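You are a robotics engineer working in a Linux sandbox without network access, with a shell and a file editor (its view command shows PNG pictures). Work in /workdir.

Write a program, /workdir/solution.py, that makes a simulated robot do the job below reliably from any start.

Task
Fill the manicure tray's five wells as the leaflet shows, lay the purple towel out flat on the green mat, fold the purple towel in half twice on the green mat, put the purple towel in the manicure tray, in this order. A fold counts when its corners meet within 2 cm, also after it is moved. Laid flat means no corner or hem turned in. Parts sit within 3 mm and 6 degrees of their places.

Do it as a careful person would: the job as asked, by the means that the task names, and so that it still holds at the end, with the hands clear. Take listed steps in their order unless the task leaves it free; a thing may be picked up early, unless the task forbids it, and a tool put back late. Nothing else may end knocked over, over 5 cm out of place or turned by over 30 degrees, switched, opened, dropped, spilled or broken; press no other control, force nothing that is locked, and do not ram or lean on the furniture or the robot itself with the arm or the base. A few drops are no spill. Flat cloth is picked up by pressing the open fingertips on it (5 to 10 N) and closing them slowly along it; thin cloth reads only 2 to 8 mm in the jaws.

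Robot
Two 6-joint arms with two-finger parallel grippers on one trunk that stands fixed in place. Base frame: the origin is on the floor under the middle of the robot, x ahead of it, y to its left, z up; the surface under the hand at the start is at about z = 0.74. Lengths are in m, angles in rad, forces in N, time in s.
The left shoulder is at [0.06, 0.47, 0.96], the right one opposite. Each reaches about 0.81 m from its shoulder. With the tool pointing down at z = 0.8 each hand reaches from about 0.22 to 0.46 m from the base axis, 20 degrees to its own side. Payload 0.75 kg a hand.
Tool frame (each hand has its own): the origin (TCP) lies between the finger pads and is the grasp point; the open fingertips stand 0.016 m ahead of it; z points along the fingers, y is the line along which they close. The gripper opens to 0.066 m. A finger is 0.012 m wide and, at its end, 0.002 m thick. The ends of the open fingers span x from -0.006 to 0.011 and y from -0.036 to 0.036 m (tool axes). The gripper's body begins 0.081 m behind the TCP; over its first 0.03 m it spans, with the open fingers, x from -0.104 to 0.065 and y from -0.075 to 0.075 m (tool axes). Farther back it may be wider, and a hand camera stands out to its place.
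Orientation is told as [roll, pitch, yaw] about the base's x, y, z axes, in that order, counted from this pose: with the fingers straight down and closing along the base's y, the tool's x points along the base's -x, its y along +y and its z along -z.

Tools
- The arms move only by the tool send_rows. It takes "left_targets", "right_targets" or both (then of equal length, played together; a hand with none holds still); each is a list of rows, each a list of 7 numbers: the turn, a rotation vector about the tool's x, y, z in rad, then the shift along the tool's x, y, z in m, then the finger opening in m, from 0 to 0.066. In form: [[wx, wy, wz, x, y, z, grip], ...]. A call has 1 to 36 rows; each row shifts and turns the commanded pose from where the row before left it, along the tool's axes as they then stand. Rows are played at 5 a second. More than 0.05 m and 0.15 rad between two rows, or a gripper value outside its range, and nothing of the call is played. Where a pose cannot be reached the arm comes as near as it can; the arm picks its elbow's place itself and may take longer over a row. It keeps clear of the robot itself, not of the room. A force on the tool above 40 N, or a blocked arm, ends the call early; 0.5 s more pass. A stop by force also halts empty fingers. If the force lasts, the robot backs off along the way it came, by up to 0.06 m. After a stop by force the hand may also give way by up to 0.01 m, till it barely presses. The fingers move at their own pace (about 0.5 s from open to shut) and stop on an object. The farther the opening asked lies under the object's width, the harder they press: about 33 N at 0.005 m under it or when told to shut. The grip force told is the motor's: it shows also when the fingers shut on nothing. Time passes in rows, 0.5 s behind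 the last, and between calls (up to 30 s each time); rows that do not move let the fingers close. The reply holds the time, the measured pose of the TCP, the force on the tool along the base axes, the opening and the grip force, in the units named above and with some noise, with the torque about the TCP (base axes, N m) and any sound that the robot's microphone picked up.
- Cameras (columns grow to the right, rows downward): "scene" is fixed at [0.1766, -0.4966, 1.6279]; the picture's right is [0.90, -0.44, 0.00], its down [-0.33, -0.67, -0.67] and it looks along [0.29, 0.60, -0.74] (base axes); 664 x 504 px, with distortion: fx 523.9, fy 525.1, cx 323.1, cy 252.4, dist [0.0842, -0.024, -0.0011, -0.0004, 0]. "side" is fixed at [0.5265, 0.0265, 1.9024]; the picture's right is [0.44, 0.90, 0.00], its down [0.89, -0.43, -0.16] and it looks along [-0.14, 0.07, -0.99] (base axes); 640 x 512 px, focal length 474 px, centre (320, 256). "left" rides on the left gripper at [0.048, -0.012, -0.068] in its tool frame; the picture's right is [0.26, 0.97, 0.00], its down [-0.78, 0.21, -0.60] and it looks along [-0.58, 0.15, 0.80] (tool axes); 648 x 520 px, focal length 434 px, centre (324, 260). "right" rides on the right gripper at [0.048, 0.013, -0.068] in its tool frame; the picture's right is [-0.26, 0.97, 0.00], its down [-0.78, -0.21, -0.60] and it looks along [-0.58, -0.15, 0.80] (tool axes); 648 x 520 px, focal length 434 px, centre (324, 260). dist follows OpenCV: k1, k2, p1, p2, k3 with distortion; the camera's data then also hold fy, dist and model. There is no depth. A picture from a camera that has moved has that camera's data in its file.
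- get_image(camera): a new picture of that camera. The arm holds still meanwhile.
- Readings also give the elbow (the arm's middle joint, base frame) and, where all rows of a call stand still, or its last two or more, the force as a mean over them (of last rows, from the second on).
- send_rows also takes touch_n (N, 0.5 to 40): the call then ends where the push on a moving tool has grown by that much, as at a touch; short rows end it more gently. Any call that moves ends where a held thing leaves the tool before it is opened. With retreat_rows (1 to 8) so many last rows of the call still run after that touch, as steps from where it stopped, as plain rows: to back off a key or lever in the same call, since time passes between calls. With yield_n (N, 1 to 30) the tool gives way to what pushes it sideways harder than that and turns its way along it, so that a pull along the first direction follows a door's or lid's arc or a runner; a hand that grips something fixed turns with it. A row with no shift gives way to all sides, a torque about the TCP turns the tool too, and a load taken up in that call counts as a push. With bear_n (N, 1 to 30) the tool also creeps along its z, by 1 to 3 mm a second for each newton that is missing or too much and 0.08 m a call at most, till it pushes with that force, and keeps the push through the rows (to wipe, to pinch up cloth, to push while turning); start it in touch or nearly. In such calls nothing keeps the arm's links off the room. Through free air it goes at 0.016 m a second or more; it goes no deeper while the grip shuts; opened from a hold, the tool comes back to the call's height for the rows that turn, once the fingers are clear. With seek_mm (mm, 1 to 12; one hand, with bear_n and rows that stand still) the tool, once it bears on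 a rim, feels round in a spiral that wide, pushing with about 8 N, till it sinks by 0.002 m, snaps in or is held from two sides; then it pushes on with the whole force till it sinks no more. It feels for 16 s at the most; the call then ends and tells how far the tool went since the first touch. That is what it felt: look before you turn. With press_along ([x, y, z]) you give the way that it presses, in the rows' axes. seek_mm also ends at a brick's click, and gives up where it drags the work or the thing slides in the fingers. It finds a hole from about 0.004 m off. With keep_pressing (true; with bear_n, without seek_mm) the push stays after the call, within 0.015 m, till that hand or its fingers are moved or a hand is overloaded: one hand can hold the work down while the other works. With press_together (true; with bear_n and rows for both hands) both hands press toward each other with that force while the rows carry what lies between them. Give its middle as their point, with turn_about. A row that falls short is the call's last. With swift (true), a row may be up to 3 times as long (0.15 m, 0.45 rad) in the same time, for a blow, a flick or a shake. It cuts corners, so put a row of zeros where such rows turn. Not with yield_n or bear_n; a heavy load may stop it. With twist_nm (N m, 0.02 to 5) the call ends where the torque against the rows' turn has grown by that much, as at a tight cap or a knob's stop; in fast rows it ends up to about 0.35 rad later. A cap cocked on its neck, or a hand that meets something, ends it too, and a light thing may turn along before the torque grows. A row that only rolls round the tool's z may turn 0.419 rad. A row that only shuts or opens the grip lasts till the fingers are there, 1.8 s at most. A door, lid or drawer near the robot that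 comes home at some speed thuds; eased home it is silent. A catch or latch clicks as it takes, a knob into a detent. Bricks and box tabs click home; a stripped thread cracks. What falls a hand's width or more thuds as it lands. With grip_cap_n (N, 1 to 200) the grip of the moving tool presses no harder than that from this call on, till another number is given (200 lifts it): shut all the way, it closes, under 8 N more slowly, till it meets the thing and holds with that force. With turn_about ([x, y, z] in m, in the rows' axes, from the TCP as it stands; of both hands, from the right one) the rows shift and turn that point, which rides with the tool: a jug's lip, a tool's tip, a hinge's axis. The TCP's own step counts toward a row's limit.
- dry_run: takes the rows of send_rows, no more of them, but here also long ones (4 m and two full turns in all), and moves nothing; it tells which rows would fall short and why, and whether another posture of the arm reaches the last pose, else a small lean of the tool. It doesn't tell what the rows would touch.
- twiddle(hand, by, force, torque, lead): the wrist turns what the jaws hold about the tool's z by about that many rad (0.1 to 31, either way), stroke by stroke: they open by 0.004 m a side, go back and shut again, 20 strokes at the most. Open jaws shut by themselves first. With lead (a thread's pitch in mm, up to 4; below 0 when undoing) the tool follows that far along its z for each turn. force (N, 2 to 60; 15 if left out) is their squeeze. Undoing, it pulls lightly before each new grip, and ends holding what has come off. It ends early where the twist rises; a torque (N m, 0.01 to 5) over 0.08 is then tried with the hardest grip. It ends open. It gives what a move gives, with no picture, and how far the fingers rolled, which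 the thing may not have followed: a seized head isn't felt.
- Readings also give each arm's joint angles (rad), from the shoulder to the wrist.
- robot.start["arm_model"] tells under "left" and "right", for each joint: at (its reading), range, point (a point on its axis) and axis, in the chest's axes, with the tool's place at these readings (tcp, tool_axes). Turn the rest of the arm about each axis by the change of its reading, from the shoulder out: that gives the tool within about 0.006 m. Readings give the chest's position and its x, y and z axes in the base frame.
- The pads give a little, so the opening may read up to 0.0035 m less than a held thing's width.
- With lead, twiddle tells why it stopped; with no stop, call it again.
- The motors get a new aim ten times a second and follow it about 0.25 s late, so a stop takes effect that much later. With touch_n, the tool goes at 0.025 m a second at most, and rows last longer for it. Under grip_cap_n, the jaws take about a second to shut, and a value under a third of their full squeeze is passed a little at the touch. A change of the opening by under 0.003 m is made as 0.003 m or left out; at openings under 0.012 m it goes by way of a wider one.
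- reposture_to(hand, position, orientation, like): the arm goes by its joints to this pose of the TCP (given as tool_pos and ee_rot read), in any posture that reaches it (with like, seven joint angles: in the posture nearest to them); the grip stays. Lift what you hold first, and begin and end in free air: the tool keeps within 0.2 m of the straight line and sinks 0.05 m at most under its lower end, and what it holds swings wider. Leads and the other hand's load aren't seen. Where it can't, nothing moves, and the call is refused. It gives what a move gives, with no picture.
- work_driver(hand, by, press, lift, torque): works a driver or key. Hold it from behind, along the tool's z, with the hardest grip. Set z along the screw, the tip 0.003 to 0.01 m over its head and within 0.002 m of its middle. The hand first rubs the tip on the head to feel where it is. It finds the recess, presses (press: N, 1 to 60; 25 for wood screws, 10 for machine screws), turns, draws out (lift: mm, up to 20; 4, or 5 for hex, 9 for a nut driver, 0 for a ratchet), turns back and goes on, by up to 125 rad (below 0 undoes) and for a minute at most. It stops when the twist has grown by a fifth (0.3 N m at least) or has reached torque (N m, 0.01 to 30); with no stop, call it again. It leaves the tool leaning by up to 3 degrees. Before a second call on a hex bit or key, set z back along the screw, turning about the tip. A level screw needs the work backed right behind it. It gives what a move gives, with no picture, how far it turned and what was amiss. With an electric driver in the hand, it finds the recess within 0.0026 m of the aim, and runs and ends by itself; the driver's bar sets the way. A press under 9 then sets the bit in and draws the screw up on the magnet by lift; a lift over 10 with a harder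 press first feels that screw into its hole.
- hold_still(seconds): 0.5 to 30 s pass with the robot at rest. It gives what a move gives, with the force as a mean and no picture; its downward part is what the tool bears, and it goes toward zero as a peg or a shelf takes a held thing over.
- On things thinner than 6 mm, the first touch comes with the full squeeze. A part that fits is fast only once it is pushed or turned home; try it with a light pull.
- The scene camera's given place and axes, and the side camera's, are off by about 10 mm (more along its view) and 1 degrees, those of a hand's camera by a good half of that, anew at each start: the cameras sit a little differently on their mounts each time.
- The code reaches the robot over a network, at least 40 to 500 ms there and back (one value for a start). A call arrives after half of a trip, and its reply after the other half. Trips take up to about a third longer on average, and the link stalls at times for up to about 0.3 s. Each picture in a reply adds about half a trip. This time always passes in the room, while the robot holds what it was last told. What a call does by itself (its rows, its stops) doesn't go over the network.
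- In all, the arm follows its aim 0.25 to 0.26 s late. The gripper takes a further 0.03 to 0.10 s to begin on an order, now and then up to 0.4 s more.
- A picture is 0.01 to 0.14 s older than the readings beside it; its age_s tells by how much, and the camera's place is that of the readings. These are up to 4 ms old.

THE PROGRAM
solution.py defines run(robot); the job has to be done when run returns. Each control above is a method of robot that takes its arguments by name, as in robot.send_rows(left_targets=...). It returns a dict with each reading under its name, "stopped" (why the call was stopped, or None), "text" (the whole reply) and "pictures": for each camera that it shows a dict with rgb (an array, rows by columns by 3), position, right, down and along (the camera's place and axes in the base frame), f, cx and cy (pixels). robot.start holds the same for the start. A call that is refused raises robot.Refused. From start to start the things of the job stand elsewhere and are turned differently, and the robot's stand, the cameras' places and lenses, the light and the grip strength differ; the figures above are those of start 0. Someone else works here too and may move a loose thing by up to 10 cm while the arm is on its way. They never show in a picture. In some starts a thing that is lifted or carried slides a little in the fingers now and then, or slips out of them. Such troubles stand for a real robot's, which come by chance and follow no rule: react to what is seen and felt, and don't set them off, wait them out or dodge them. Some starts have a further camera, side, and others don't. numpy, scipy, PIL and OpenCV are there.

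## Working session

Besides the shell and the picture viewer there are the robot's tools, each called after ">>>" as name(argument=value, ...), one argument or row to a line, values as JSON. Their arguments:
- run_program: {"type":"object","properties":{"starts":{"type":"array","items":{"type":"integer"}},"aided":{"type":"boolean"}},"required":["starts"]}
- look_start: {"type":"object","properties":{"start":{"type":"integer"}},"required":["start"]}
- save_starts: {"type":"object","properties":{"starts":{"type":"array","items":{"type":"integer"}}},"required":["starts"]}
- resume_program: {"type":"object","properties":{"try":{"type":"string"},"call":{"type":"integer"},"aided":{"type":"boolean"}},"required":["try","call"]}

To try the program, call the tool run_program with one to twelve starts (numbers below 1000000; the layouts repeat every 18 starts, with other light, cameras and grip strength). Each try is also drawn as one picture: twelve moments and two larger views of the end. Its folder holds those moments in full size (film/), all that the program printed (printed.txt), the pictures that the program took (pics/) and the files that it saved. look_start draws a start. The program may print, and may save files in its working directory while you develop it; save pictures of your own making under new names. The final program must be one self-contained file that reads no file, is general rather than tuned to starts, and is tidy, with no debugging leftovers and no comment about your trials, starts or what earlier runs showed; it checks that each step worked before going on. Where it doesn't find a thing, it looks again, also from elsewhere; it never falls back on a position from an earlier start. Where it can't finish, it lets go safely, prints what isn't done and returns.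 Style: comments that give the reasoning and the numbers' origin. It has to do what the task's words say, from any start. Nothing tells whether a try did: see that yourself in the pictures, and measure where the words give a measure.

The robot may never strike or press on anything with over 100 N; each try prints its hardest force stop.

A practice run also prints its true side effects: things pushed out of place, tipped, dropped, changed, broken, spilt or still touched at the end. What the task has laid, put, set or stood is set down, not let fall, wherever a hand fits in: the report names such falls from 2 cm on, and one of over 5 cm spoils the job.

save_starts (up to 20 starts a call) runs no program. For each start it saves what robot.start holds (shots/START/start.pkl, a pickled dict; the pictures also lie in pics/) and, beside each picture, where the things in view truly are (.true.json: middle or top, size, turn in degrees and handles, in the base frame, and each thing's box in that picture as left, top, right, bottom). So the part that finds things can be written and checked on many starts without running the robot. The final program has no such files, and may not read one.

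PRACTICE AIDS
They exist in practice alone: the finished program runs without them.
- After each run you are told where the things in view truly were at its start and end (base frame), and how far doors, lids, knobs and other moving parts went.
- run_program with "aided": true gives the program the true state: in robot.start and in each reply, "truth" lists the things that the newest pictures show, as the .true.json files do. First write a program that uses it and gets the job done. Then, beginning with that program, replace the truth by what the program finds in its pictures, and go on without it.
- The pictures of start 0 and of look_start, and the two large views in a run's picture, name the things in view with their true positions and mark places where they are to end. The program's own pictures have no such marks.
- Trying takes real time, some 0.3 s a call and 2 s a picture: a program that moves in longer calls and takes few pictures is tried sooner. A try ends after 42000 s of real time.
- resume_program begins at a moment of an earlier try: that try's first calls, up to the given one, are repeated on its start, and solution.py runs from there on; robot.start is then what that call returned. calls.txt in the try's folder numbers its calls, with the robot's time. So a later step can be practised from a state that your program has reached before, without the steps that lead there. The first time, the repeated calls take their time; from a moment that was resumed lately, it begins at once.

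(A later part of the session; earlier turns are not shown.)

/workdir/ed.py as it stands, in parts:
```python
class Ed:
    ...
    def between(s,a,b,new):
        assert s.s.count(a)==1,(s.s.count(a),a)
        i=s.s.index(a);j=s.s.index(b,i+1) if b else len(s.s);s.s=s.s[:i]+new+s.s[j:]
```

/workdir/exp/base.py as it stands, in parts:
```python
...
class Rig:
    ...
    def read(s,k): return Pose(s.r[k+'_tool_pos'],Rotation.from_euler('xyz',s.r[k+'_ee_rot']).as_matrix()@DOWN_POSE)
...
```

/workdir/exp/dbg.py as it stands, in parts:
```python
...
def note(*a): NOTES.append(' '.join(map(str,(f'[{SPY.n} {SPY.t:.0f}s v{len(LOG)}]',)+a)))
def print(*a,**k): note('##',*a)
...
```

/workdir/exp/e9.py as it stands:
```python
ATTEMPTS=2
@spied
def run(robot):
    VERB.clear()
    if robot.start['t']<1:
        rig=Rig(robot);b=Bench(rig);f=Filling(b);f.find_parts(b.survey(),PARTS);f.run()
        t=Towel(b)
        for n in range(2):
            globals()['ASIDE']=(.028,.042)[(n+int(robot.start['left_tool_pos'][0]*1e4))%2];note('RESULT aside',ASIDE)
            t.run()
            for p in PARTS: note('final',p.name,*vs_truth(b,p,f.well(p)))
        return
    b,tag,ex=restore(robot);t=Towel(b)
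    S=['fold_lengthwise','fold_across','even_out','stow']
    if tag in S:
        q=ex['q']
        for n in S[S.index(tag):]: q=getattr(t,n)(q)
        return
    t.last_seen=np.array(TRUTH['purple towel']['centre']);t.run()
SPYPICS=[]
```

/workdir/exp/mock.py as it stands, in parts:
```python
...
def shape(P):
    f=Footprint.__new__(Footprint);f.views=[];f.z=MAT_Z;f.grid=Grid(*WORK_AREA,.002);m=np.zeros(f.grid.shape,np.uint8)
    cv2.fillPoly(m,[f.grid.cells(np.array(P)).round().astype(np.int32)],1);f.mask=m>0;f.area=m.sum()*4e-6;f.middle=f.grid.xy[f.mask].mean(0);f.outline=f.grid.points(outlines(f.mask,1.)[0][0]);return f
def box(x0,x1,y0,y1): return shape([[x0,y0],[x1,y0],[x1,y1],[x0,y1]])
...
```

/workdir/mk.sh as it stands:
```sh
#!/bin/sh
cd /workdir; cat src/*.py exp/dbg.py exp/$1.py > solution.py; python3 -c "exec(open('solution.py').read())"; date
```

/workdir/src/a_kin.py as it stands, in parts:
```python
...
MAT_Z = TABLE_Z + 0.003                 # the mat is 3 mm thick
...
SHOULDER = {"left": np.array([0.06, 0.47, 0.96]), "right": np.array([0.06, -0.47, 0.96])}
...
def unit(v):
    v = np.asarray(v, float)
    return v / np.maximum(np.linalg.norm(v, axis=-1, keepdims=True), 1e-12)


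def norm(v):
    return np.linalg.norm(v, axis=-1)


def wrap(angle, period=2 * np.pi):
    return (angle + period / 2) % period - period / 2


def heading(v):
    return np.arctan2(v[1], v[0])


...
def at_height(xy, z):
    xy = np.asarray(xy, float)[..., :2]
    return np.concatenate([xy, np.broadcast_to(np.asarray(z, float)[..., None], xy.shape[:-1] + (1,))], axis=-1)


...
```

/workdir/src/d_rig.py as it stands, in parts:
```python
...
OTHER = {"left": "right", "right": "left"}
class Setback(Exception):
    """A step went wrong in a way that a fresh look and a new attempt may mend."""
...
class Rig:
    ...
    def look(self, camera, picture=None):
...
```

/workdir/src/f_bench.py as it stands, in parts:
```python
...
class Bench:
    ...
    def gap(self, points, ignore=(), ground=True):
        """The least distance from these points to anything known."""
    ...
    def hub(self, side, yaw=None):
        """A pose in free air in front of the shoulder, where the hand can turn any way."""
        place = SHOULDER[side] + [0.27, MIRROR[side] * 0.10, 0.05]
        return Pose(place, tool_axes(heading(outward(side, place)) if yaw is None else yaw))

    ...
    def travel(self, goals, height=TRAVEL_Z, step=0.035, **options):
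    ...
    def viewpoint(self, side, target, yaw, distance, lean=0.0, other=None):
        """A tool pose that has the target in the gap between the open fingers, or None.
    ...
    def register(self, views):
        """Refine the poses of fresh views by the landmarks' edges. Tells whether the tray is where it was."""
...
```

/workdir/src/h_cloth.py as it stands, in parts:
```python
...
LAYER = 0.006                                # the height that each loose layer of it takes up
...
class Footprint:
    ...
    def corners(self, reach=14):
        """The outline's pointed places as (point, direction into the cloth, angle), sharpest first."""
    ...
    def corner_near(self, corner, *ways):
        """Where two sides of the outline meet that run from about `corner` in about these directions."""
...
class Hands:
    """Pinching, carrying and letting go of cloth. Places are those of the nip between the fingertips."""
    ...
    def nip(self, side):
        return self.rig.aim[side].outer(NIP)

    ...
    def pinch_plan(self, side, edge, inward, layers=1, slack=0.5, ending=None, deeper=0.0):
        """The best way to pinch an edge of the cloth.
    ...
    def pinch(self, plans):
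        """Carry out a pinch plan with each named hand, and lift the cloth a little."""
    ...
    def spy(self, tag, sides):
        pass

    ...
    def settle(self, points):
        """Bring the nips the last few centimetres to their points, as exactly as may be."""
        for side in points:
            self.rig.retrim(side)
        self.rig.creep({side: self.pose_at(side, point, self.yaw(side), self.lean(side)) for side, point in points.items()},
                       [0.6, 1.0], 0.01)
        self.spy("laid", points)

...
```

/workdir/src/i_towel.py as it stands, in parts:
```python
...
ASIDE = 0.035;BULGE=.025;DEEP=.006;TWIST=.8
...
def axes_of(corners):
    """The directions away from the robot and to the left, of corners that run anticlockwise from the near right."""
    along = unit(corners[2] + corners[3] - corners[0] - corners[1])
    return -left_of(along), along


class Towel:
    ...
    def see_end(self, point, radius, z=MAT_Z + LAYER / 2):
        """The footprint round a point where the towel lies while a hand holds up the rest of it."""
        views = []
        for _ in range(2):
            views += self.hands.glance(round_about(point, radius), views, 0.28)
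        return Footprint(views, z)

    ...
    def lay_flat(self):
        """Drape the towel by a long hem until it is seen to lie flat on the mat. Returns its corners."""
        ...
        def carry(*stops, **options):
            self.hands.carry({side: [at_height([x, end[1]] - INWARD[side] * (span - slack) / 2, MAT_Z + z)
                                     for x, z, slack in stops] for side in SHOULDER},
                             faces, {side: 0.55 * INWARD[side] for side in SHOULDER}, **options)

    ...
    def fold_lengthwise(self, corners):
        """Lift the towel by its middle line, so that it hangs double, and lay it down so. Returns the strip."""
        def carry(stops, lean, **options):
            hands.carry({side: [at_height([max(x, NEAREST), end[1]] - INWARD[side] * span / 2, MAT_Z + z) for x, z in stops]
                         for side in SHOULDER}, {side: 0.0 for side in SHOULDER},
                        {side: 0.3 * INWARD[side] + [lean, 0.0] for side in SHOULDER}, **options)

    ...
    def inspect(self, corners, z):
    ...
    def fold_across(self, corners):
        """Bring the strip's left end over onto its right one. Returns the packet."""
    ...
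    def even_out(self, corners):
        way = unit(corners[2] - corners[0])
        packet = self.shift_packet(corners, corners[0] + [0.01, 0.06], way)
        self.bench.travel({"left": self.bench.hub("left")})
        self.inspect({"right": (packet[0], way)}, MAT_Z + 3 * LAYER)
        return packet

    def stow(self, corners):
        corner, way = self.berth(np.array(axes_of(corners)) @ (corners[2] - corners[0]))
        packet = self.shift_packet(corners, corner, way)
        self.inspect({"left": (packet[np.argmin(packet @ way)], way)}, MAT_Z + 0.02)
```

```bash
cd /workdir && python3 - <<'EOF'
from ed import Ed
with Ed('i_towel.py') as r:
    r("ASIDE = 0.035;BULGE=.025;DEEP=.006;TWIST=.8\n","ASIDE = 0.042;DEEP=.005\nARCH=None\n")
    r.between("    def inspect(self, corners, z):","    def fold_across",'''    def inspect(self, corners, z):
        """Close views from three sides of a corner for each named hand, given as (point, direction into the cloth)."""
        bench = self.bench
        posts = {side: self.hands.close_posts(side, at_height(point, z), inward) for side, (point, inward) in corners.items()}
        views = {side: [] for side in corners}
        for tools in zip(*posts.values()):
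            bench.travel({**{side: bench.hub(side) for side in SHOULDER}, **dict(zip(posts, tools))}, MAT_Z + 0.14, rest=1)
            for side in corners:
                views[side].append(self.rig.look(side))
        bench.register(sum(views.values(), []))
        return views

''')
    r.between("        def carry(stops, lean, twist):","        hands.settle({side: at_height(end, MAT_Z + 0.024)})",'''        def carry(stops):
            for x, share, z, trail, lean in stops:
                hands.carry({side: [at_height(end + x * away + share * length * along, MAT_Z + z)]},
                            {side: heading(-along)}, {side: trail * along + lean * away}, step=0.014)

        hands, side = self.hands, "left"
        away, along = axes_of(corners)
        hands.pinch({side: hands.pinch_plan(side, corners[3] + ASIDE * away, -along, 2, 0.1, deeper=DEEP)})
        inset = (ASIDE - 0.007) * away + (0.041+DEEP) * along
        end = corners[0] + inset
        length = norm(end - hands.nip(side)[:2])
        carry(ARCH[0])
        hands.spy("high", [side])
        end = self.see_end(corners[0] + 0.03 * (away + along), 0.06, MAT_Z + 2 * LAYER).corner_near(corners[0], away, along)
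        self.a_end = end
        end = end + inset
        self.bench.travel({OTHER[side]: self.bench.hub(OTHER[side])})
        carry(ARCH[1])
''')
    r('''        self.bench.travel({"left": self.bench.hub("left")})
        self.inspect({"right": (packet[0], unit(away + along))}''','''        self.inspect({"right": (packet[0], unit(away + along))}''')
    r('''        self.bench.travel({"left": self.bench.hub("left")})
        self.inspect({"right": (packet[0], way)}''','''        self.inspect({"right": (packet[0], way)}''')
with Ed('h_cloth.py') as r:
    r("    def _posts(self, side,",'''    def close_posts(self, side, point, inward):
        """Three poses, well apart, from which a hand sees a corner of the cloth from near by and from outside."""
        bench, posts = self.bench, []
        for offset, lean in itertools.product(np.arange(-1.6, 1.7, 0.4), (0.0, 0.3)):
            tools = (bench.viewpoint(side, point, heading(inward) + offset, distance, lean) for distance in (0.17, 0.2, 0.24, 0.3))
            for tool in itertools.islice(filter(None, tools), 1):
                ray = (tool @ self.rig.cal.mount[side]).p - point
                if bench.gap(np.linspace(point, point + ray, 20)[3:], ["tray"], ground=False) > 0.015:
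                    posts.append((tool, unit(ray), 5 * norm(ray) + abs(unit(ray)[:2] @ inward + 0.45) - unit(ray)[2]))
        if len(posts) < 3:
            raise Setback("its corners cannot be looked at")
        best = min(itertools.combinations(posts, 3), key=lambda three: np.mean([cost for _, _, cost in three])
                   - min(0.45, *(norm(a[1] - b[1]) for a, b in itertools.combinations(three, 2))))
        return [tool for tool, _, _ in best]

    def _posts(self, side,''')
EOF
python3 - <<'EOF'
s=open('/workdir/exp/e9.py').read()
s=s.replace("globals()['ASIDE']=(.028,.042)[(n+int(robot.start['left_tool_pos'][0]*1e4))%2];note('RESULT aside',ASIDE)",
"globals().update(VAR[(n+int(robot.start['left_tool_pos'][0]*1e4))%2]);note('RESULT aside',ASIDE)")
s+='''
VAR=[dict(ASIDE=.042,ARCH=([(.005,.9,.09,0,.05),(.03,.78,.15,0,.1),(.03,.5,.19,0,.1),(.03,.4,.175,0,.1)],[(.024,.18,.125,0,.2),(.015,.045,.065,0,.3)])),
 dict(ASIDE=.053,ARCH=([(0,.93,.06,.3,0),(.003,.8,.09,.6,0),(.01,.6,.12,.6,0),(.015,.45,.15,.5,0),(.015,.33,.165,.4,0)],[(.012,.17,.13,.2,0),(.006,.06,.08,0,0),(0,.015,.05,0,0)]))]
globals().update(VAR[0])
'''
open('/workdir/exp/e9.py','w').write(s)
EOF
cat exp/mock.py; cat ed.py
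```

```text
from dev import *
import time,sys,traceback
exec(lib());ATTEMPTS=1
np.set_printoptions(precision=3,suppress=True,linewidth=200)
class Fake:
    class Refused(Exception): pass
    def __init__(s,st):
        s.start=st;s.r={k:v for k,v in st.items() if k!='pictures'};s.p={k:read_pose(st,k) for k in SHOULDER};s.t=0;s.worst={};s.tag=''
    def send_rows(s,**kw):
        n=0;T={k:kw[k+'_targets'] for k in SHOULDER if k+'_targets' in kw};n=len(next(iter(T.values())))
        tag='/'.join(f.name for f in traceback.extract_stack()[1:-3])[-45:]
        for i in range(n):
            for k in T:
                r=np.array(T[k][i]);assert norm(r[:3])<=.15 and norm(r[3:6])<=.05 and 0<=r[6]<=.066,r
                q0=joints_for(k,s.p[k]);s.p[k]=s.p[k]@Pose(r[3:6],turn(r[:3]));s.r[k+'_width']=max(r[6],.003)
                q=joints_for(k,s.p[k])
                for nm,val,lim in(('room',B.room(k,s.p[k],r[6],['tray'],True),.004),('jump',-abs(q-q0).max(),-.7),('reach',reachable(k,s.p[k],-.004,RESERVE+.01)*1.,.5),('apart',B.apart(k,s.p[k],s.p[OTHER[k]]),.04)):
                    if val<lim: s.worst[nm,k,tag]=min(s.worst.get((nm,k,tag),9),round(float(val),3))
                s.r[k+'_joint angles']=np.insert(q,2,0);s.r[k+'_tool_pos']=s.p[k].p;s.r[k+'_ee_rot']=Rotation.from_matrix(s.p[k].R@DOWN_POSE).as_euler('xyz')
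        s.t+=n/5+.6;s.r['stopped']=None;return dict(s.r)
    def get_image(s,camera): return s.start
def shape(P):
    f=Footprint.__new__(Footprint);f.views=[];f.z=MAT_Z;f.grid=Grid(*WORK_AREA,.002);m=np.zeros(f.grid.shape,np.uint8)
    cv2.fillPoly(m,[f.grid.cells(np.array(P)).round().astype(np.int32)],1);f.mask=m>0;f.area=m.sum()*4e-6;f.middle=f.grid.xy[f.mask].mean(0);f.outline=f.grid.points(outlines(f.mask,1.)[0][0]);return f
def box(x0,x1,y0,y1): return shape([[x0,y0],[x1,y0],[x1,y1],[x0,y1]])
Bench.register=lambda s,v:True
for st_i in map(int,os.environ['S'].split()):
    st,seen=load(st_i);rb=Fake(st);rig=Rig(rb);B=Bench(rig);t0=time.time()
    mx,my=seen['green matT']['top'][:2];tr=seen['manicure tray']
    rig.cal.put('mat',np.array([mx,my,0]));rig.cal.put('tray',np.r_[tr['centre'][:2],np.radians(tr['yaw'])])
    B.places={p:B.tray@p.well for p in PARTS}
    T=Towel(B);T.last_seen=np.array(seen['purple towel']['centre']);far=min(mx+.146,.685);y=my-.01;e=my-.185;x1=max(mx-.025,.46);sg=(-1)**st_i
    W=np.array([[.06,.24],[-.15,.05],[-.11,.01],[-.17,-.07],[.06,-.22]])*[1,sg]+[mx,.04]
    Footprint.hem_share=lambda s,a,b:float(min(norm(a-W[3]),norm(b-W[3]))<.02 or s.area>.1)
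    c=B.tray.outer([[x,yy,0] for x,yy in((-.105,-.1),(.043,-.1),(.043,.1),(-.105,.1))])[:,:2]
    Q=[shape(np.array(seen['purple towel']['corners'])[:,:2]),shape(W),box(far-.26,far,y-.198,y+.198),box(far-.293,far,y-.198,y+.198),box(x1-.137,x1+.01,my-.19,my+.213),box(x1-.137,x1+.01,e,e+.2),shape(c)]
    x=mx-.11
    Q2=[shape([[x,.03*g],[x-.08,-.07*g],[x,-.25*g],[x+.08,-.07*g]]) for g in(1,-1)]+[box(x1-.137,x1+.01,e,e+.2)]*3
    def see(spots,d=.4,z=0): T.hands.glance(np.array(spots),[],d);return Q.pop(0)
    def see_end(p,r,z=0): T.hands.glance(round_about(p,r),[],.28);return Q2.pop(0)
    T.see=see;T.see_end=see_end;L=[.36,.47];h0=T.hang
    def hang(k):
        try:h0(k)
        except Setback as ex: assert 'hang' in str(ex),ex
        return L.pop(0)
    T.hang=hang
    try: T.stow(T.fold_across(T.fold_lengthwise(T.lay_flat())))
    except Exception: print(traceback.format_exc()[-700:])
    print('start',st_i,mx,my,'t %.0f cpu %.0f'%(rb.t,time.time()-t0))
    for k,v in rb.worst.items(): print('   ',*k,v)
class Ed:
    def __init__(s,f): s.f='/workdir/src/'+f; s.s=open(s.f).read()
    def __enter__(s): return s
    def __exit__(s,t,*a):
        if t is None: open(s.f,'w').write(s.s)
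    def __call__(s,a,b):
        assert s.s.count(a)==1,(s.s.count(a),a)
        s.s=s.s.replace(a,b)
    def between(s,a,b,new):
        assert s.s.count(a)==1,(s.s.count(a),a)
        i=s.s.index(a);j=s.s.index(b,i+1) if b else len(s.s);s.s=s.s[:i]+new+s.s[j:]
```

```bash
cd /workdir && python3 - <<'EOF'
s=open('exp/mock.py').read()
s=s.replace("box(x1-.137,x1+.01,e,e+.2),shape(c)]","box(x1-.137,x1+.01,e,e+.2),box(x1-.127,x1+.02,e+.06,e+.26),shape(c)]")
s=s.replace("T.stow(T.fold_across(T.fold_lengthwise(T.lay_flat())))","T.stow(T.even_out(T.fold_across(T.fold_lengthwise(T.lay_flat()))))")
s=s.replace("Bench.register=lambda s,v:True\n","""Bench.register=lambda s,v:True
_cp=Hands.close_posts
def cp(s,k,p,w):
    r=_cp(s,k,p,w);R=[(t@s.rig.cal.mount[k]).p-p for t in r]
    if os.environ.get('V'):print('   posts',k,*['az%d el%d d%d;'%(np.degrees(wrap(heading(-x)-heading(w))),np.degrees(np.arcsin(unit(x)[2])),norm(x)*1000) for x in R])
    return r
Hands.close_posts=cp
if 'ARCH' in globals():
    exec('VAR='+open('exp/e9.py').read().split('VAR=')[1]);globals().update(VAR[int(os.environ.get('A',0))])
""")
open('exp/mock.py','w').write(s)
EOF
V=1 A=1 S="0 1 3 9 12 13 15" python3 - < exp/mock.py;  A=0 S="2 6" python3 - < exp/mock.py
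```

```text
   posts right az-47 el62 d170; az8 el65 d170; az54 el54 d170;
   posts left az-40 el63 d170; az14 el65 d170; az47 el49 d169;
   posts right az-47 el62 d169; az8 el65 d170; az54 el54 d170;
   posts right az-34 el55 d170; az8 el65 d170; az51 el55 d169;
   posts left az-55 el48 d169; az-8 el65 d170; az59 el65 d170;
start 0 0.461 0.17 t 422 cpu 18
   posts right az-34 el55 d169; az8 el65 d170; az52 el55 d170;
   posts left az-42 el62 d170; az14 el65 d170; az59 el54 d169;
   posts right az-34 el55 d169; az8 el65 d170; az52 el55 d169;
   posts right az-36 el54 d170; az8 el65 d170; az50 el56 d169;
   posts left az53 el45 d239; az68 el49 d199; az72 el43 d200;
start 1 0.511 0.12 t 418 cpu 18
   posts right az-37 el53 d169; az8 el65 d170; az77 el65 d170;
   posts left az-77 el65 d170; az-8 el65 d170; az43 el51 d170;
   posts right az-37 el54 d169; az8 el65 d170; az77 el65 d170;
   posts right az-39 el53 d169; az8 el65 d170; az77 el65 d170;
   posts left az-45 el50 d169; az0 el64 d170; az59 el65 d170;
start 3 0.561 0.07 t 417 cpu 15
    room left even_out/shift_packet/pinch 0.003
   posts right az-35 el54 d169; az8 el65 d169; az50 el56 d170;
   posts left az-77 el65 d170; az-8 el65 d170; az41 el51 d170;
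   posts right az-35 el54 d169; az8 el65 d169; az51 el56 d170;
   posts right az-37 el53 d170; az8 el65 d169; az77 el65 d169;
   posts left az-5 el62 d199; az50 el45 d169; az99 el65 d170;
start 9 0.511 0.07 t 429 cpu 21
   posts right az-34 el55 d169; az8 el65 d169; az52 el55 d170;
   posts left az-42 el62 d169; az14 el65 d170; az59 el54 d170;
   posts right az-34 el55 d170; az8 el65 d169; az52 el55 d169;
   posts right az-36 el54 d169; az8 el65 d169; az50 el56 d169;
   posts left az-18 el65 d200; az49 el45 d170; az82 el65 d170;
start 12 0.511 0.12 t 421 cpu 16
   posts right az-34 el55 d169; az8 el65 d169; az51 el55 d170;
   posts left az-77 el65 d170; az-8 el65 d170; az41 el52 d170;
   posts right az-34 el55 d170; az8 el65 d169; az51 el55 d169;
   posts right az-36 el54 d169; az8 el65 d169; az49 el56 d170;
   posts left az50 el48 d240; az65 el43 d200; az75 el55 d240;
start 13 0.461 0.07 t 427 cpu 18
   posts right az-34 el55 d169; az8 el65 d170; az51 el55 d169;
   posts left az-77 el65 d169; az-8 el65 d169; az41 el52 d170;
   posts right az-34 el55 d169; az8 el65 d170; az51 el55 d170;
   posts right az-36 el54 d170; az8 el65 d170; az49 el56 d169;
   posts left az-8 el65 d240; az54 el65 d200; az125 el82 d169;
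start 15 0.461 0.07 t 430 cpu 14
start 2 0.561 0.07 t 414 cpu 14
    room left even_out/shift_packet/pinch 0.003
start 6 0.461 0.07 t 424 cpu 14
```

```bash
cd /workdir && python3 - <<'EOF'
from ed import Ed
with Ed('h_cloth.py') as r:
    r("(0.0, 0.3)):\n            tools","(-0.25, 0.0, 0.3)):\n            tools")
    r("20)[3:], [\"tray\"], ground=False) > 0.015","20), [\"tray\"], ground=False) > 0.01")
EOF
V=1 A=1 S="1 9 13 15" python3 - < exp/mock.py | grep -B1 start; ./mk.sh e9
```

```text
   posts left az53 el47 d239; az68 el49 d199; az72 el43 d200;
start 1 0.511 0.12 t 414 cpu 19
--
   posts left az-5 el62 d199; az50 el45 d169; az99 el65 d170;
start 9 0.511 0.07 t 427 cpu 17
--
   posts left az50 el48 d240; az63 el47 d199; az56 el44 d200;
start 13 0.461 0.07 t 424 cpu 19
--
   posts left az-36 el79 d170; az-16 el55 d239; az46 el65 d200;
start 15 0.461 0.07 t 427 cpu 14
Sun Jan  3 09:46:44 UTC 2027
```

```bash
cd /workdir && grep -n "COMPARTMENT\b.*=\|^LANDMARKS\|^TRAY_FLOOR\|^MAT_Z" src/*.py; sed -n 1,75p src/e_parts.py; python3 - <<'EOF'
s=open('exp/mock.py').read()
s=s.replace("    if os.environ.get('V'):print(","    if os.environ.get('V')=='2' and p[1]>.35:print(p,w,[[(s.bench.viewpoint(k,p,heading(w)+o,d,0) is not None)*1 for d in (.17,.2,.24,.3)] for o in np.arange(-1.6,1.7,.4)],s.bench.gap(p[None],['tray'],False))\n    if os.environ.get('V'):print(")
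open('exp/mock.py','w').write(s)
EOF
V=2 A=1 S="1 13" python3 - < exp/mock.py | grep -B2 start
```

```text
src/a_kin.py:16:MAT_Z = TABLE_Z + 0.003                 # the mat is 3 mm thick
src/c_calib.py:9:LANDMARKS = {"mat": np.array([0.369, 0.469, 0.0022]), "tray": np.array([0.275, 0.255, 0.0217])}
src/e_parts.py:8:COMPARTMENT = ((-0.130, -0.12), (0.068, 0.12))   # for the towel, in the tray's frame
src/e_parts.py:9:TRAY_FLOOR = 0.006                               # of that compartment
src/i_towel.py:301:        middle = tray.outer(at_height(np.mean(COMPARTMENT, axis=0), 0.0))[:2]


# ======================================================================================
# The five parts, and finding them in pictures
# ======================================================================================

TRAY_TOP = LANDMARKS["tray"][2]
COMPARTMENT = ((-0.130, -0.12), (0.068, 0.12))   # for the towel, in the tray's frame
TRAY_FLOOR = 0.006                               # of that compartment
WELL_X, WELL_FLOOR = 0.1027, 0.008               # the row of wells


def circle(count):
    return towards((np.arange(count) + 0.5) * 2 * np.pi / count).T


class Part:
    """A part as a stack of convex pieces. Its frame stands in its foot, x pointing at the label."""

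    def __init__(self, name, paint, well_y, profiles, grip_z, painted=-1, square=False, label=None):
        """All lengths in mm. `profiles` holds (height, radius) rows for each piece, top piece first;
        `painted` tells which piece has the paint; `label` is (from z, to z, half its angle)."""
        self.name, self.paint, self.square = name, paint, square
        self.profiles = [np.array(profile) / 1000 for profile in profiles]
        ring = 0.88 * np.sign(circle(16)) + 0.12 * circle(16) if square else circle(32)   # rounded corners
        self.solids = [np.vstack([at_height(ring * r, z) for z, r in profile]) for profile in self.profiles]
        self.skin = np.vstack([at_height(ring[::len(ring) // 8] * r, z) for profile in self.profiles
                               for a, b in zip(profile, profile[1:]) for z, r in np.linspace(a, b, 3)])
        self.height, self.radius = np.vstack(self.profiles).max(axis=0)
        self.grip_z = grip_z / 1000
        self.grip_width = self.width_at(self.grip_z - TIP)   # the fingertips meet the widest place
        self.label = label and (label[0] / 1000, label[1] / 1000, label[2])
        # The leaflet shows the labels facing the towel's compartment.
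        self.well = Pose([WELL_X, well_y / 1000, WELL_FLOOR], turn_z(np.pi))
        heights, radii = self.profiles[painted].T
        radius, (low, high) = radii.max(), heights[radii == radii.max()]
        self.middle = UP * (low + high) / 2
        self.within = at_height(circle(12)[np.arange(12) * 5 % 12] * 0.6 * radius,
                                self.middle[2] + np.linspace(-0.42, 0.42, 12) * (high - low))
        # From straight above, the paint shows only in a ring round the cap.
        self.swatches = np.vstack([self.within, at_height(circle(6) * 0.88 * radius, high)])

    def width_at(self, z):
        return 2 * np.interp(z, *np.vstack(self.profiles[::-1]).T)

    def distance(self, points):
        radial = np.abs(points[:, :2]).max(axis=1) if self.square else norm(points[:, :2])
        flat = np.c_[radial, points[:, 2]]
        return np.min([box_distance(flat, (-1, profile[0, 0]), profile.max(axis=0)[::-1])
                       for profile in self.profiles], axis=0)


# In the order of the leaflet's steps, each with the well that the leaflet gives it.
# The shapes are measured in close-up pictures.
REMOVER = ([(82, 10.5), (98, 10.5), (99, 9.7)], [(0, 17), (1, 17.8), (72, 17.8), (82, 10.5)])
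JAR = ([(39.9, 17.9), (40, 17.9)], [(0, 22.1), (24, 22.6), (38, 22.6), (39.9, 20.8)])
POLISH = ([(37, 7.9), (69, 6.4), (70, 5.7)], [(0, 13.5), (1, 14.4), (29, 14.4), (37, 8)])
PARTS = (Part("remover bottle", "blue", 99.8, REMOVER, 66, label=(28, 60, 1.31)),
         Part("nail buffer", "orange", 49.3, ([(0, 12.2), (89.8, 12.2)],), 74, square=True),
         Part("cream jar", "mint", -3.2, JAR, 38, painted=0),
         Part("red polish", "red", -56.2, POLISH, 59, label=(14.5, 26, 0.80)),
         Part("pink polish", "pink", -103.2, POLISH, 59, label=(14.5, 26, 0.80)))


def turn_wells_forward(views, place):
    """Of the four ways round that the nearly square tray may lie, the one whose wells show.

    An empty well is darker than the wood round it, and a filled one is not wood at all.
    """
    inside, outside = (np.vstack([part.well.p[:2] + circle(12) * (part.radius + beyond) for part in PARTS])
                       for beyond in (-0.003, 0.006))
    shifts = Grid((-0.02, -0.02), (0.021, 0.021), 0.003).xy.reshape(-1, 1, 2)
    best = (-np.inf, None)
    for yaw in place[2] + np.arange(4) * np.pi / 2:
        score = 0
[0.484 0.622 0.763] [ 0.834 -0.552] [[0, 0, 0, 0], [0, 0, 0, 0], [0, 0, 0, 0], [0, 0, 0, 0], [0, 0, 0, 1], [0, 0, 1, 1], [0, 1, 1, 1], [0, 1, 1, 1], [0, 1, 1, 1]] 0.07270172198978109
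   posts left az53 el47 d239; az68 el49 d199; az72 el43 d200;
start 1 0.511 0.12 t 414 cpu 20
--
[0.408 0.57  0.763] [ 0.882 -0.471] [[0, 0, 0, 0], [0, 0, 0, 0], [0, 0, 0, 0], [0, 0, 0, 0], [0, 0, 0, 1], [0, 0, 1, 1], [0, 1, 1, 1], [0, 1, 1, 1], [0, 0, 1, 1]] 0.07511679887841255
   posts left az50 el48 d240; az63 el47 d199; az56 el44 d200;
start 13 0.461 0.07 t 428 cpu 22
```

```bash
cd /workdir && sed -i 's/np.arange(-1.6, 1.7, 0.4), (-0.25/np.arange(-2.4, 2.5, 0.4), (-0.25/' src/h_cloth.py && V=1 A=1 S="1 13" python3 - < exp/mock.py | grep -B1 start; ./mk.sh e9
```

```text
   posts left az42 el69 d299; az67 el46 d199; az105 el58 d240;
start 1 0.511 0.12 t 418 cpu 21
--
   posts left az54 el78 d300; az56 el44 d200; az96 el58 d239;
start 13 0.461 0.07 t 428 cpu 21
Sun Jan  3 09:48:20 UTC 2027
```

>>> run_program(
  starts=[20,31,22,23,26,30,35],
  aided=true,
)

```text
start 20: the program ran to its end; ended at 1868 s after 846 calls; force stops 0; side effects: none; picture: runs/054_start20/film.png
truly, at the start (base frame, m): manicure tray middle [0.6, 0.459, 0.751], turned 2.0 degrees; red polish bottle middle [0.36, 0.207, 0.775], turned -31.0 degrees; remover bottle middle [0.385, 0.361, 0.789], turned 8.0 degrees; cuticle cream jar middle [0.405, 0.465, 0.76], turned -149.0 degrees; pink polish bottle middle [0.385, -0.377, 0.775], turned -110.0 degrees; nail buffer block middle [0.378, -0.27, 0.785], turned 90.0 degrees; purple towel middle [0.584, -0.3, 0.762], its own corners [[0.534, -0.203, 0.743], [0.549, -0.337, 0.742], [0.652, -0.415, 0.743], [0.621, -0.148, 0.747]], 28% lying open; green mat top [0.561, 0.07, 0.743], turned 90.0 degrees; manicure tray top [0.568, 0.458, 0.746], turned 92.0 degrees
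truly, at the end (base frame, m): manicure tray middle [0.593, 0.458, 0.751], turned 3.0 degrees; red polish bottle middle [0.699, 0.407, 0.783], turned -90.0 degrees; remover bottle middle [0.691, 0.563, 0.797], turned -88.0 degrees; cuticle cream jar middle [0.697, 0.46, 0.768], turned 81.0 degrees; pink polish bottle middle [0.701, 0.36, 0.783], turned -87.0 degrees; nail buffer block middle [0.693, 0.513, 0.793], turned 3.0 degrees; purple towel middle [0.551, 0.455, 0.757], its own corners [[0.491, 0.361, 0.772], [0.481, 0.363, 0.749], [0.478, 0.358, 0.756], [0.496, 0.347, 0.767]], 26% lying open; green mat top [0.561, 0.07, 0.743], turned 90.0 degrees; manicure tray top [0.562, 0.456, 0.746], turned 93.0 degrees; purple round bead middle [0.506, -0.59, 0.753], turned -90.0 degrees; white round bead middle [0.556, -0.54, 0.753], turned -90.0 degrees; black round bead middle [0.556, -0.59, 0.753], turned -90.0 degrees; gold flat bead middle [0.606, -0.54, 0.75], turned -90.0 degrees; red round bead middle [0.606, -0.59, 0.753], turned -90.0 degrees
[846 1867s v233] end real 4116 cpu 123 MB 338

start 31: the program ran to its end; ended at 1624 s after 785 calls; force stops 0; side effects: none; picture: runs/054_start31/film.png
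truly, at the start (base frame, m): manicure tray middle [0.521, 0.48, 0.751], turned -82.0 degrees; red polish bottle middle [0.27, 0.36, 0.775], turned 84.0 degrees; remover bottle middle [0.325, 0.565, 0.789], turned 120.0 degrees; cuticle cream jar middle [0.282, 0.463, 0.76], turned 67.0 degrees; pink polish bottle middle [0.278, -0.228, 0.775], turned 115.0 degrees; nail buffer block middle [0.346, -0.292, 0.785], turned 177.0 degrees; purple towel middle [0.545, -0.335, 0.763], its own corners [[0.472, -0.248, 0.743], [0.511, -0.378, 0.742], [0.634, -0.431, 0.743], [0.551, -0.276, 0.775]], 26% lying open; green mat top [0.461, 0.07, 0.743], turned 90.0 degrees; manicure tray top [0.516, 0.511, 0.746], turned 8.0 degrees
truly, at the end (base frame, m): manicure tray middle [0.52, 0.48, 0.751], turned -82.0 degrees; red polish bottle middle [0.479, 0.37, 0.783], turned -172.0 degrees; remover bottle middle [0.634, 0.392, 0.797], turned -173.0 degrees; cuticle cream jar middle [0.532, 0.377, 0.768], turned 74.0 degrees; pink polish bottle middle [0.433, 0.364, 0.783], turned -172.0 degrees; nail buffer block middle [0.583, 0.385, 0.793], turned 8.0 degrees; purple towel middle [0.505, 0.518, 0.76], its own corners [[0.404, 0.575, 0.749], [0.408, 0.565, 0.767], [0.391, 0.54, 0.764], [0.4, 0.575, 0.754]], 26% lying open; green mat top [0.461, 0.07, 0.743], turned 90.0 degrees; manicure tray top [0.516, 0.511, 0.746], turned 8.0 degrees; white round bead middle [0.456, -0.54, 0.753], turned -90.0 degrees; purple round bead middle [0.406, -0.59, 0.753], turned -90.0 degrees; gold flat bead middle [0.506, -0.54, 0.75], turned -90.0 degrees; black round bead middle [0.456, -0.59, 0.753], turned -90.0 degrees; red round bead middle [0.506, -0.59, 0.753], turned -90.0 degrees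; charm pin middle [0.476, -0.69, 0.813], turned -90.0 degrees
[785 1624s v226] end real 3457 cpu 162 MB 332

start 22: the program ran to its end; ended at 582 s after 332 calls; force stops 1, the hardest at 40 N; side effects: none; picture: runs/054_start22/film.png
truly, at the start (base frame, m): manicure tray middle [0.643, 0.521, 0.751], turned 1.0 degrees; red polish bottle middle [0.382, 0.398, 0.775], turned -11.0 degrees; remover bottle middle [0.32, 0.488, 0.789], turned 163.0 degrees; cuticle cream jar middle [0.37, 0.597, 0.76], turned -46.0 degrees; pink polish bottle middle [0.311, -0.007, 0.775], turned -2.0 degrees; nail buffer block middle [0.411, -0.158, 0.785], turned 40.0 degrees; purple towel middle [0.596, -0.218, 0.762], its own corners [[0.514, -0.136, 0.743], [0.57, -0.274, 0.743], [0.688, -0.318, 0.743], [0.594, -0.163, 0.791]], 25% lying open; green mat top [0.511, 0.12, 0.743], turned 90.0 degrees; manicure tray top [0.612, 0.521, 0.746], turned 91.0 degrees
truly, at the end (base frame, m): manicure tray middle [0.641, 0.521, 0.751], turned 0.0 degrees; red polish bottle middle [0.744, 0.465, 0.783], turned -92.0 degrees; remover bottle middle [0.743, 0.622, 0.797], turned -90.0 degrees; cuticle cream jar middle [0.744, 0.519, 0.768], turned 164.0 degrees; pink polish bottle middle [0.744, 0.418, 0.783], turned -87.0 degrees; nail buffer block middle [0.744, 0.571, 0.793], turned 90.0 degrees; purple towel middle [0.419, 0.0, 0.758], its own corners [[0.521, -0.034, 0.751], [0.494, -0.01, 0.746], [0.264, -0.022, 0.681], [0.497, -0.113, 0.746]], 34% lying open; green mat top [0.511, 0.12, 0.743], turned 90.0 degrees; manicure tray top [0.609, 0.521, 0.746], turned 90.0 degrees; purple round bead middle [0.456, -0.54, 0.753], turned -90.0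 degrees; white round bead middle [0.506, -0.49, 0.753], turned -90.0 degrees; black round bead middle [0.506, -0.54, 0.753], turned -90.0 degrees; gold flat bead middle [0.556, -0.49, 0.75], turned -90.0 degrees; red round bead middle [0.556, -0.54, 0.753], turned -90.0 degrees; charm pin middle [0.526, -0.64, 0.813], turned -90.0 degrees
.run()
    ~~~~~^^
  File "solution.py", line 2177, in run
    raise Failure("the towel could not be folded and put in the tray")
<run_path>.Failure: the towel could not be folded and put in the tray

[332 582s v112] end real 866 cpu 62 MB 311

start 23: the program ran to its end; ended at 1400 s after 718 calls; force stops 2, the hardest at 60 N; side effects: none; picture: runs/054_start23/film.png
truly, at the start (base frame, m): manicure tray middle [0.559, 0.52, 0.751], turned -3.0 degrees; red polish bottle middle [0.359, 0.629, 0.775], turned 39.0 degrees; remover bottle middle [0.343, 0.471, 0.789], turned -26.0 degrees; cuticle cream jar middle [0.32, 0.401, 0.76], turned 110.0 degrees; pink polish bottle middle [0.371, -0.231, 0.775], turned -52.0 degrees; nail buffer block middle [0.407, -0.166, 0.785], turned -103.0 degrees; purple towel middle [0.572, -0.206, 0.761], its own corners [[0.533, -0.09, 0.76], [0.516, -0.24, 0.743], [0.626, -0.323, 0.743], [0.591, -0.155, 0.783]], 26% lying open; green mat top [0.511, 0.12, 0.743], turned 90.0 degrees; manicure tray top [0.528, 0.521, 0.746], turned 87.0 degrees
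truly, at the end (base frame, m): manicure tray middle [0.559, 0.519, 0.751], turned -3.0 degrees; red polish bottle middle [0.659, 0.458, 0.783], turned -90.0 degrees; remover bottle middle [0.668, 0.613, 0.797], turned -94.0 degrees; cuticle cream jar middle [0.663, 0.511, 0.768], turned -13.0 degrees; pink polish bottle middle [0.657, 0.411, 0.783], turned -94.0 degrees; nail buffer block middle [0.665, 0.564, 0.793], turned -92.0 degrees; purple towel middle [0.421, 0.141, 0.749], its own corners [[0.352, 0.335, 0.752], [0.358, -0.054, 0.759], [0.361, -0.054, 0.746], [0.358, 0.337, 0.746]], 51% lying open; green mat top [0.511, 0.12, 0.743], turned 90.0 degrees; manicure tray top [0.528, 0.521, 0.746], turned 87.0 degrees; purple round bead middle [0.456, -0.54, 0.753], turned -90.0 degrees; black round bead middle [0.506, -0.54, 0.753], turned -90.0 degrees
.run()
    ~~~~~^^
  File "solution.py", line 2177, in run
    raise Failure("the towel could not be folded and put in the tray")
<run_path>.Failure: the towel could not be folded and put in the tray

[718 1400s v212] end real 2905 cpu 113 MB 332

start 26: the program ran to its end; ended at 1614 s after 893 calls; force stops 0; side effects: none; picture: runs/054_start26/film.png
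truly, at the start (base frame, m): manicure tray middle [0.642, 0.512, 0.751], turned 1.0 degrees; red polish bottle middle [0.309, 0.425, 0.775], turned -141.0 degrees; remover bottle middle [0.4, 0.485, 0.789], turned 57.0 degrees; cuticle cream jar middle [0.356, 0.607, 0.76], turned -96.0 degrees; pink polish bottle middle [0.438, -0.35, 0.775], turned -33.0 degrees; nail buffer block middle [0.411, -0.275, 0.785], turned 165.0 degrees; purple towel middle [0.606, -0.237, 0.762], its own corners [[0.493, -0.162, 0.743], [0.558, -0.281, 0.743], [0.679, -0.343, 0.743], [0.673, -0.091, 0.748]], 29% lying open; green mat top [0.511, 0.12, 0.743], turned 90.0 degrees; manicure tray top [0.61, 0.511, 0.746], turned 91.0 degrees
truly, at the end (base frame, m): manicure tray middle [0.638, 0.51, 0.751], turned 2.0 degrees; red polish bottle middle [0.743, 0.458, 0.783], turned -93.0 degrees; remover bottle middle [0.737, 0.613, 0.797], turned -89.0 degrees; cuticle cream jar middle [0.741, 0.511, 0.768], turned 130.0 degrees; pink polish bottle middle [0.744, 0.41, 0.783], turned -86.0 degrees; nail buffer block middle [0.739, 0.564, 0.793], turned 94.0 degrees; purple towel middle [0.59, 0.503, 0.758], its own corners [[0.523, 0.404, 0.756], [0.549, 0.393, 0.752], [0.544, 0.4, 0.772], [0.523, 0.409, 0.749]], 27% lying open; green mat top [0.511, 0.12, 0.743], turned 90.0 degrees; manicure tray top [0.606, 0.509, 0.746], turned 92.0 degrees; purple round bead middle [0.456, -0.54, 0.753], turned -90.0 degrees; white round bead middle [0.506, -0.49, 0.753], turned -90.0 degrees; black round bead middle [0.506, -0.54, 0.753], turned -90.0 degrees; gold flat bead middle [0.556, -0.49, 0.75], turned -90.0 degrees; red round bead middle [0.556, -0.54, 0.753], turned -90.0 degrees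; charm pin middle [0.526, -0.64, 0.813], turned -90.0 degrees; manicure tray leaflet middle [0.853, 0.083, 0.873], turned -94.0 degrees
[893 1614s v248] end real 3836 cpu 123 MB 352

start 30: the program ran to its end; ended at 1452 s after 704 calls; force stops 3, the hardest at 48 N; side effects: none; picture: runs/054_start30/film.png
truly, at the start (base frame, m): manicure tray middle [0.646, 0.513, 0.751], turned 93.0 degrees; red polish bottle middle [0.311, 0.182, 0.775], turned 43.0 degrees; remover bottle middle [0.306, 0.31, 0.789], turned -173.0 degrees; cuticle cream jar middle [0.45, 0.61, 0.76], turned -67.0 degrees; pink polish bottle middle [0.422, -0.258, 0.775], turned -134.0 degrees; nail buffer block middle [0.37, -0.233, 0.785], turned 5.0 degrees; purple towel middle [0.585, -0.277, 0.766], its own corners [[0.511, -0.2, 0.743], [0.57, -0.327, 0.743], [0.682, -0.361, 0.743], [0.551, -0.203, 0.773]], 20% lying open; green mat top [0.511, 0.12, 0.743], turned 90.0 degrees; manicure tray top [0.648, 0.482, 0.746], turned -177.0 degrees
truly, at the end (base frame, m): manicure tray middle [0.642, 0.516, 0.751], turned 91.0 degrees; red polish bottle middle [0.696, 0.619, 0.783], turned 2.0 degrees; remover bottle middle [0.541, 0.617, 0.797], turned 1.0 degrees; cuticle cream jar middle [0.644, 0.619, 0.768], turned -81.0 degrees; pink polish bottle middle [0.743, 0.62, 0.783], turned 0.0 degrees; nail buffer block middle [0.591, 0.618, 0.793], turned 2.0 degrees; purple towel middle [0.626, 0.494, 0.758], its own corners [[0.523, 0.532, 0.764], [0.525, 0.56, 0.763], [0.531, 0.563, 0.75], [0.54, 0.549, 0.761]], 26% lying open; green mat top [0.511, 0.12, 0.743], turned 90.0 degrees; manicure tray top [0.643, 0.484, 0.746], turned -179.0 degrees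; white round bead middle [0.506, -0.49, 0.753], turned -90.0 degrees; purple round bead middle [0.456, -0.54, 0.753], turned -90.0 degrees; black round bead middle [0.506, -0.54, 0.753], turned -90.0 degrees; red round bead middle [0.556, -0.54, 0.753], turned -90.0 degrees; charm pin middle [0.526, -0.64, 0.813], turned -90.0 degrees
.run()
    ~~~~~^^
  File "solution.py", line 2177, in run
    raise Failure("the towel could not be folded and put in the tray")
<run_path>.Failure: the towel could not be folded and put in the tray

[704 1452s v202] end real 2651 cpu 110 MB 312

start 35: the program ran to its end; ended at 1318 s after 695 calls; force stops 0; side effects: none; picture: runs/054_start35/film.png
truly, at the start (base frame, m): manicure tray middle [0.526, 0.469, 0.751], turned 2.0 degrees; red polish bottle middle [0.261, 0.183, 0.775], turned 16.0 degrees; remover bottle middle [0.276, 0.395, 0.789], turned 6.0 degrees; cuticle cream jar middle [0.335, 0.494, 0.76], turned -111.0 degrees; pink polish bottle middle [0.328, -0.236, 0.775], turned -59.0 degrees; nail buffer block middle [0.252, -0.176, 0.785], turned -8.0 degrees; purple towel middle [0.544, -0.262, 0.763], its own corners [[0.491, -0.159, 0.746], [0.502, -0.307, 0.743], [0.608, -0.383, 0.743], [0.601, -0.115, 0.746]], 29% lying open; green mat top [0.461, 0.07, 0.743], turned 90.0 degrees; manicure tray top [0.494, 0.467, 0.746], turned 92.0 degrees
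truly, at the end (base frame, m): manicure tray middle [0.526, 0.469, 0.751], turned 2.0 degrees; red polish bottle middle [0.631, 0.416, 0.783], turned -88.0 degrees; remover bottle middle [0.626, 0.572, 0.797], turned -88.0 degrees; cuticle cream jar middle [0.629, 0.469, 0.768], turned 130.0 degrees; pink polish bottle middle [0.633, 0.369, 0.783], turned -89.0 degrees; nail buffer block middle [0.627, 0.522, 0.793], turned 2.0 degrees; purple towel middle [0.492, 0.45, 0.758], its own corners [[0.411, 0.366, 0.749], [0.432, 0.356, 0.77], [0.452, 0.341, 0.766], [0.409, 0.362, 0.753]], 27% lying open; green mat top [0.461, 0.07, 0.743], turned 90.0 degrees; manicure tray top [0.495, 0.467, 0.746], turned 92.0 degrees; white round bead middle [0.456, -0.54, 0.753], turned -90.0 degrees; purple round bead middle [0.406, -0.59, 0.753], turned -90.0 degrees; gold flat bead middle [0.506, -0.54, 0.75], turned -90.0 degrees; black round bead middle [0.456, -0.59, 0.753], turned -90.0 degrees; red round bead middle [0.506, -0.59, 0.753], turned -90.0 degrees; charm pin middle [0.476, -0.69, 0.813], turned -90.0 degrees
[695 1318s v202] end real 2818 cpu 121 MB 312
```

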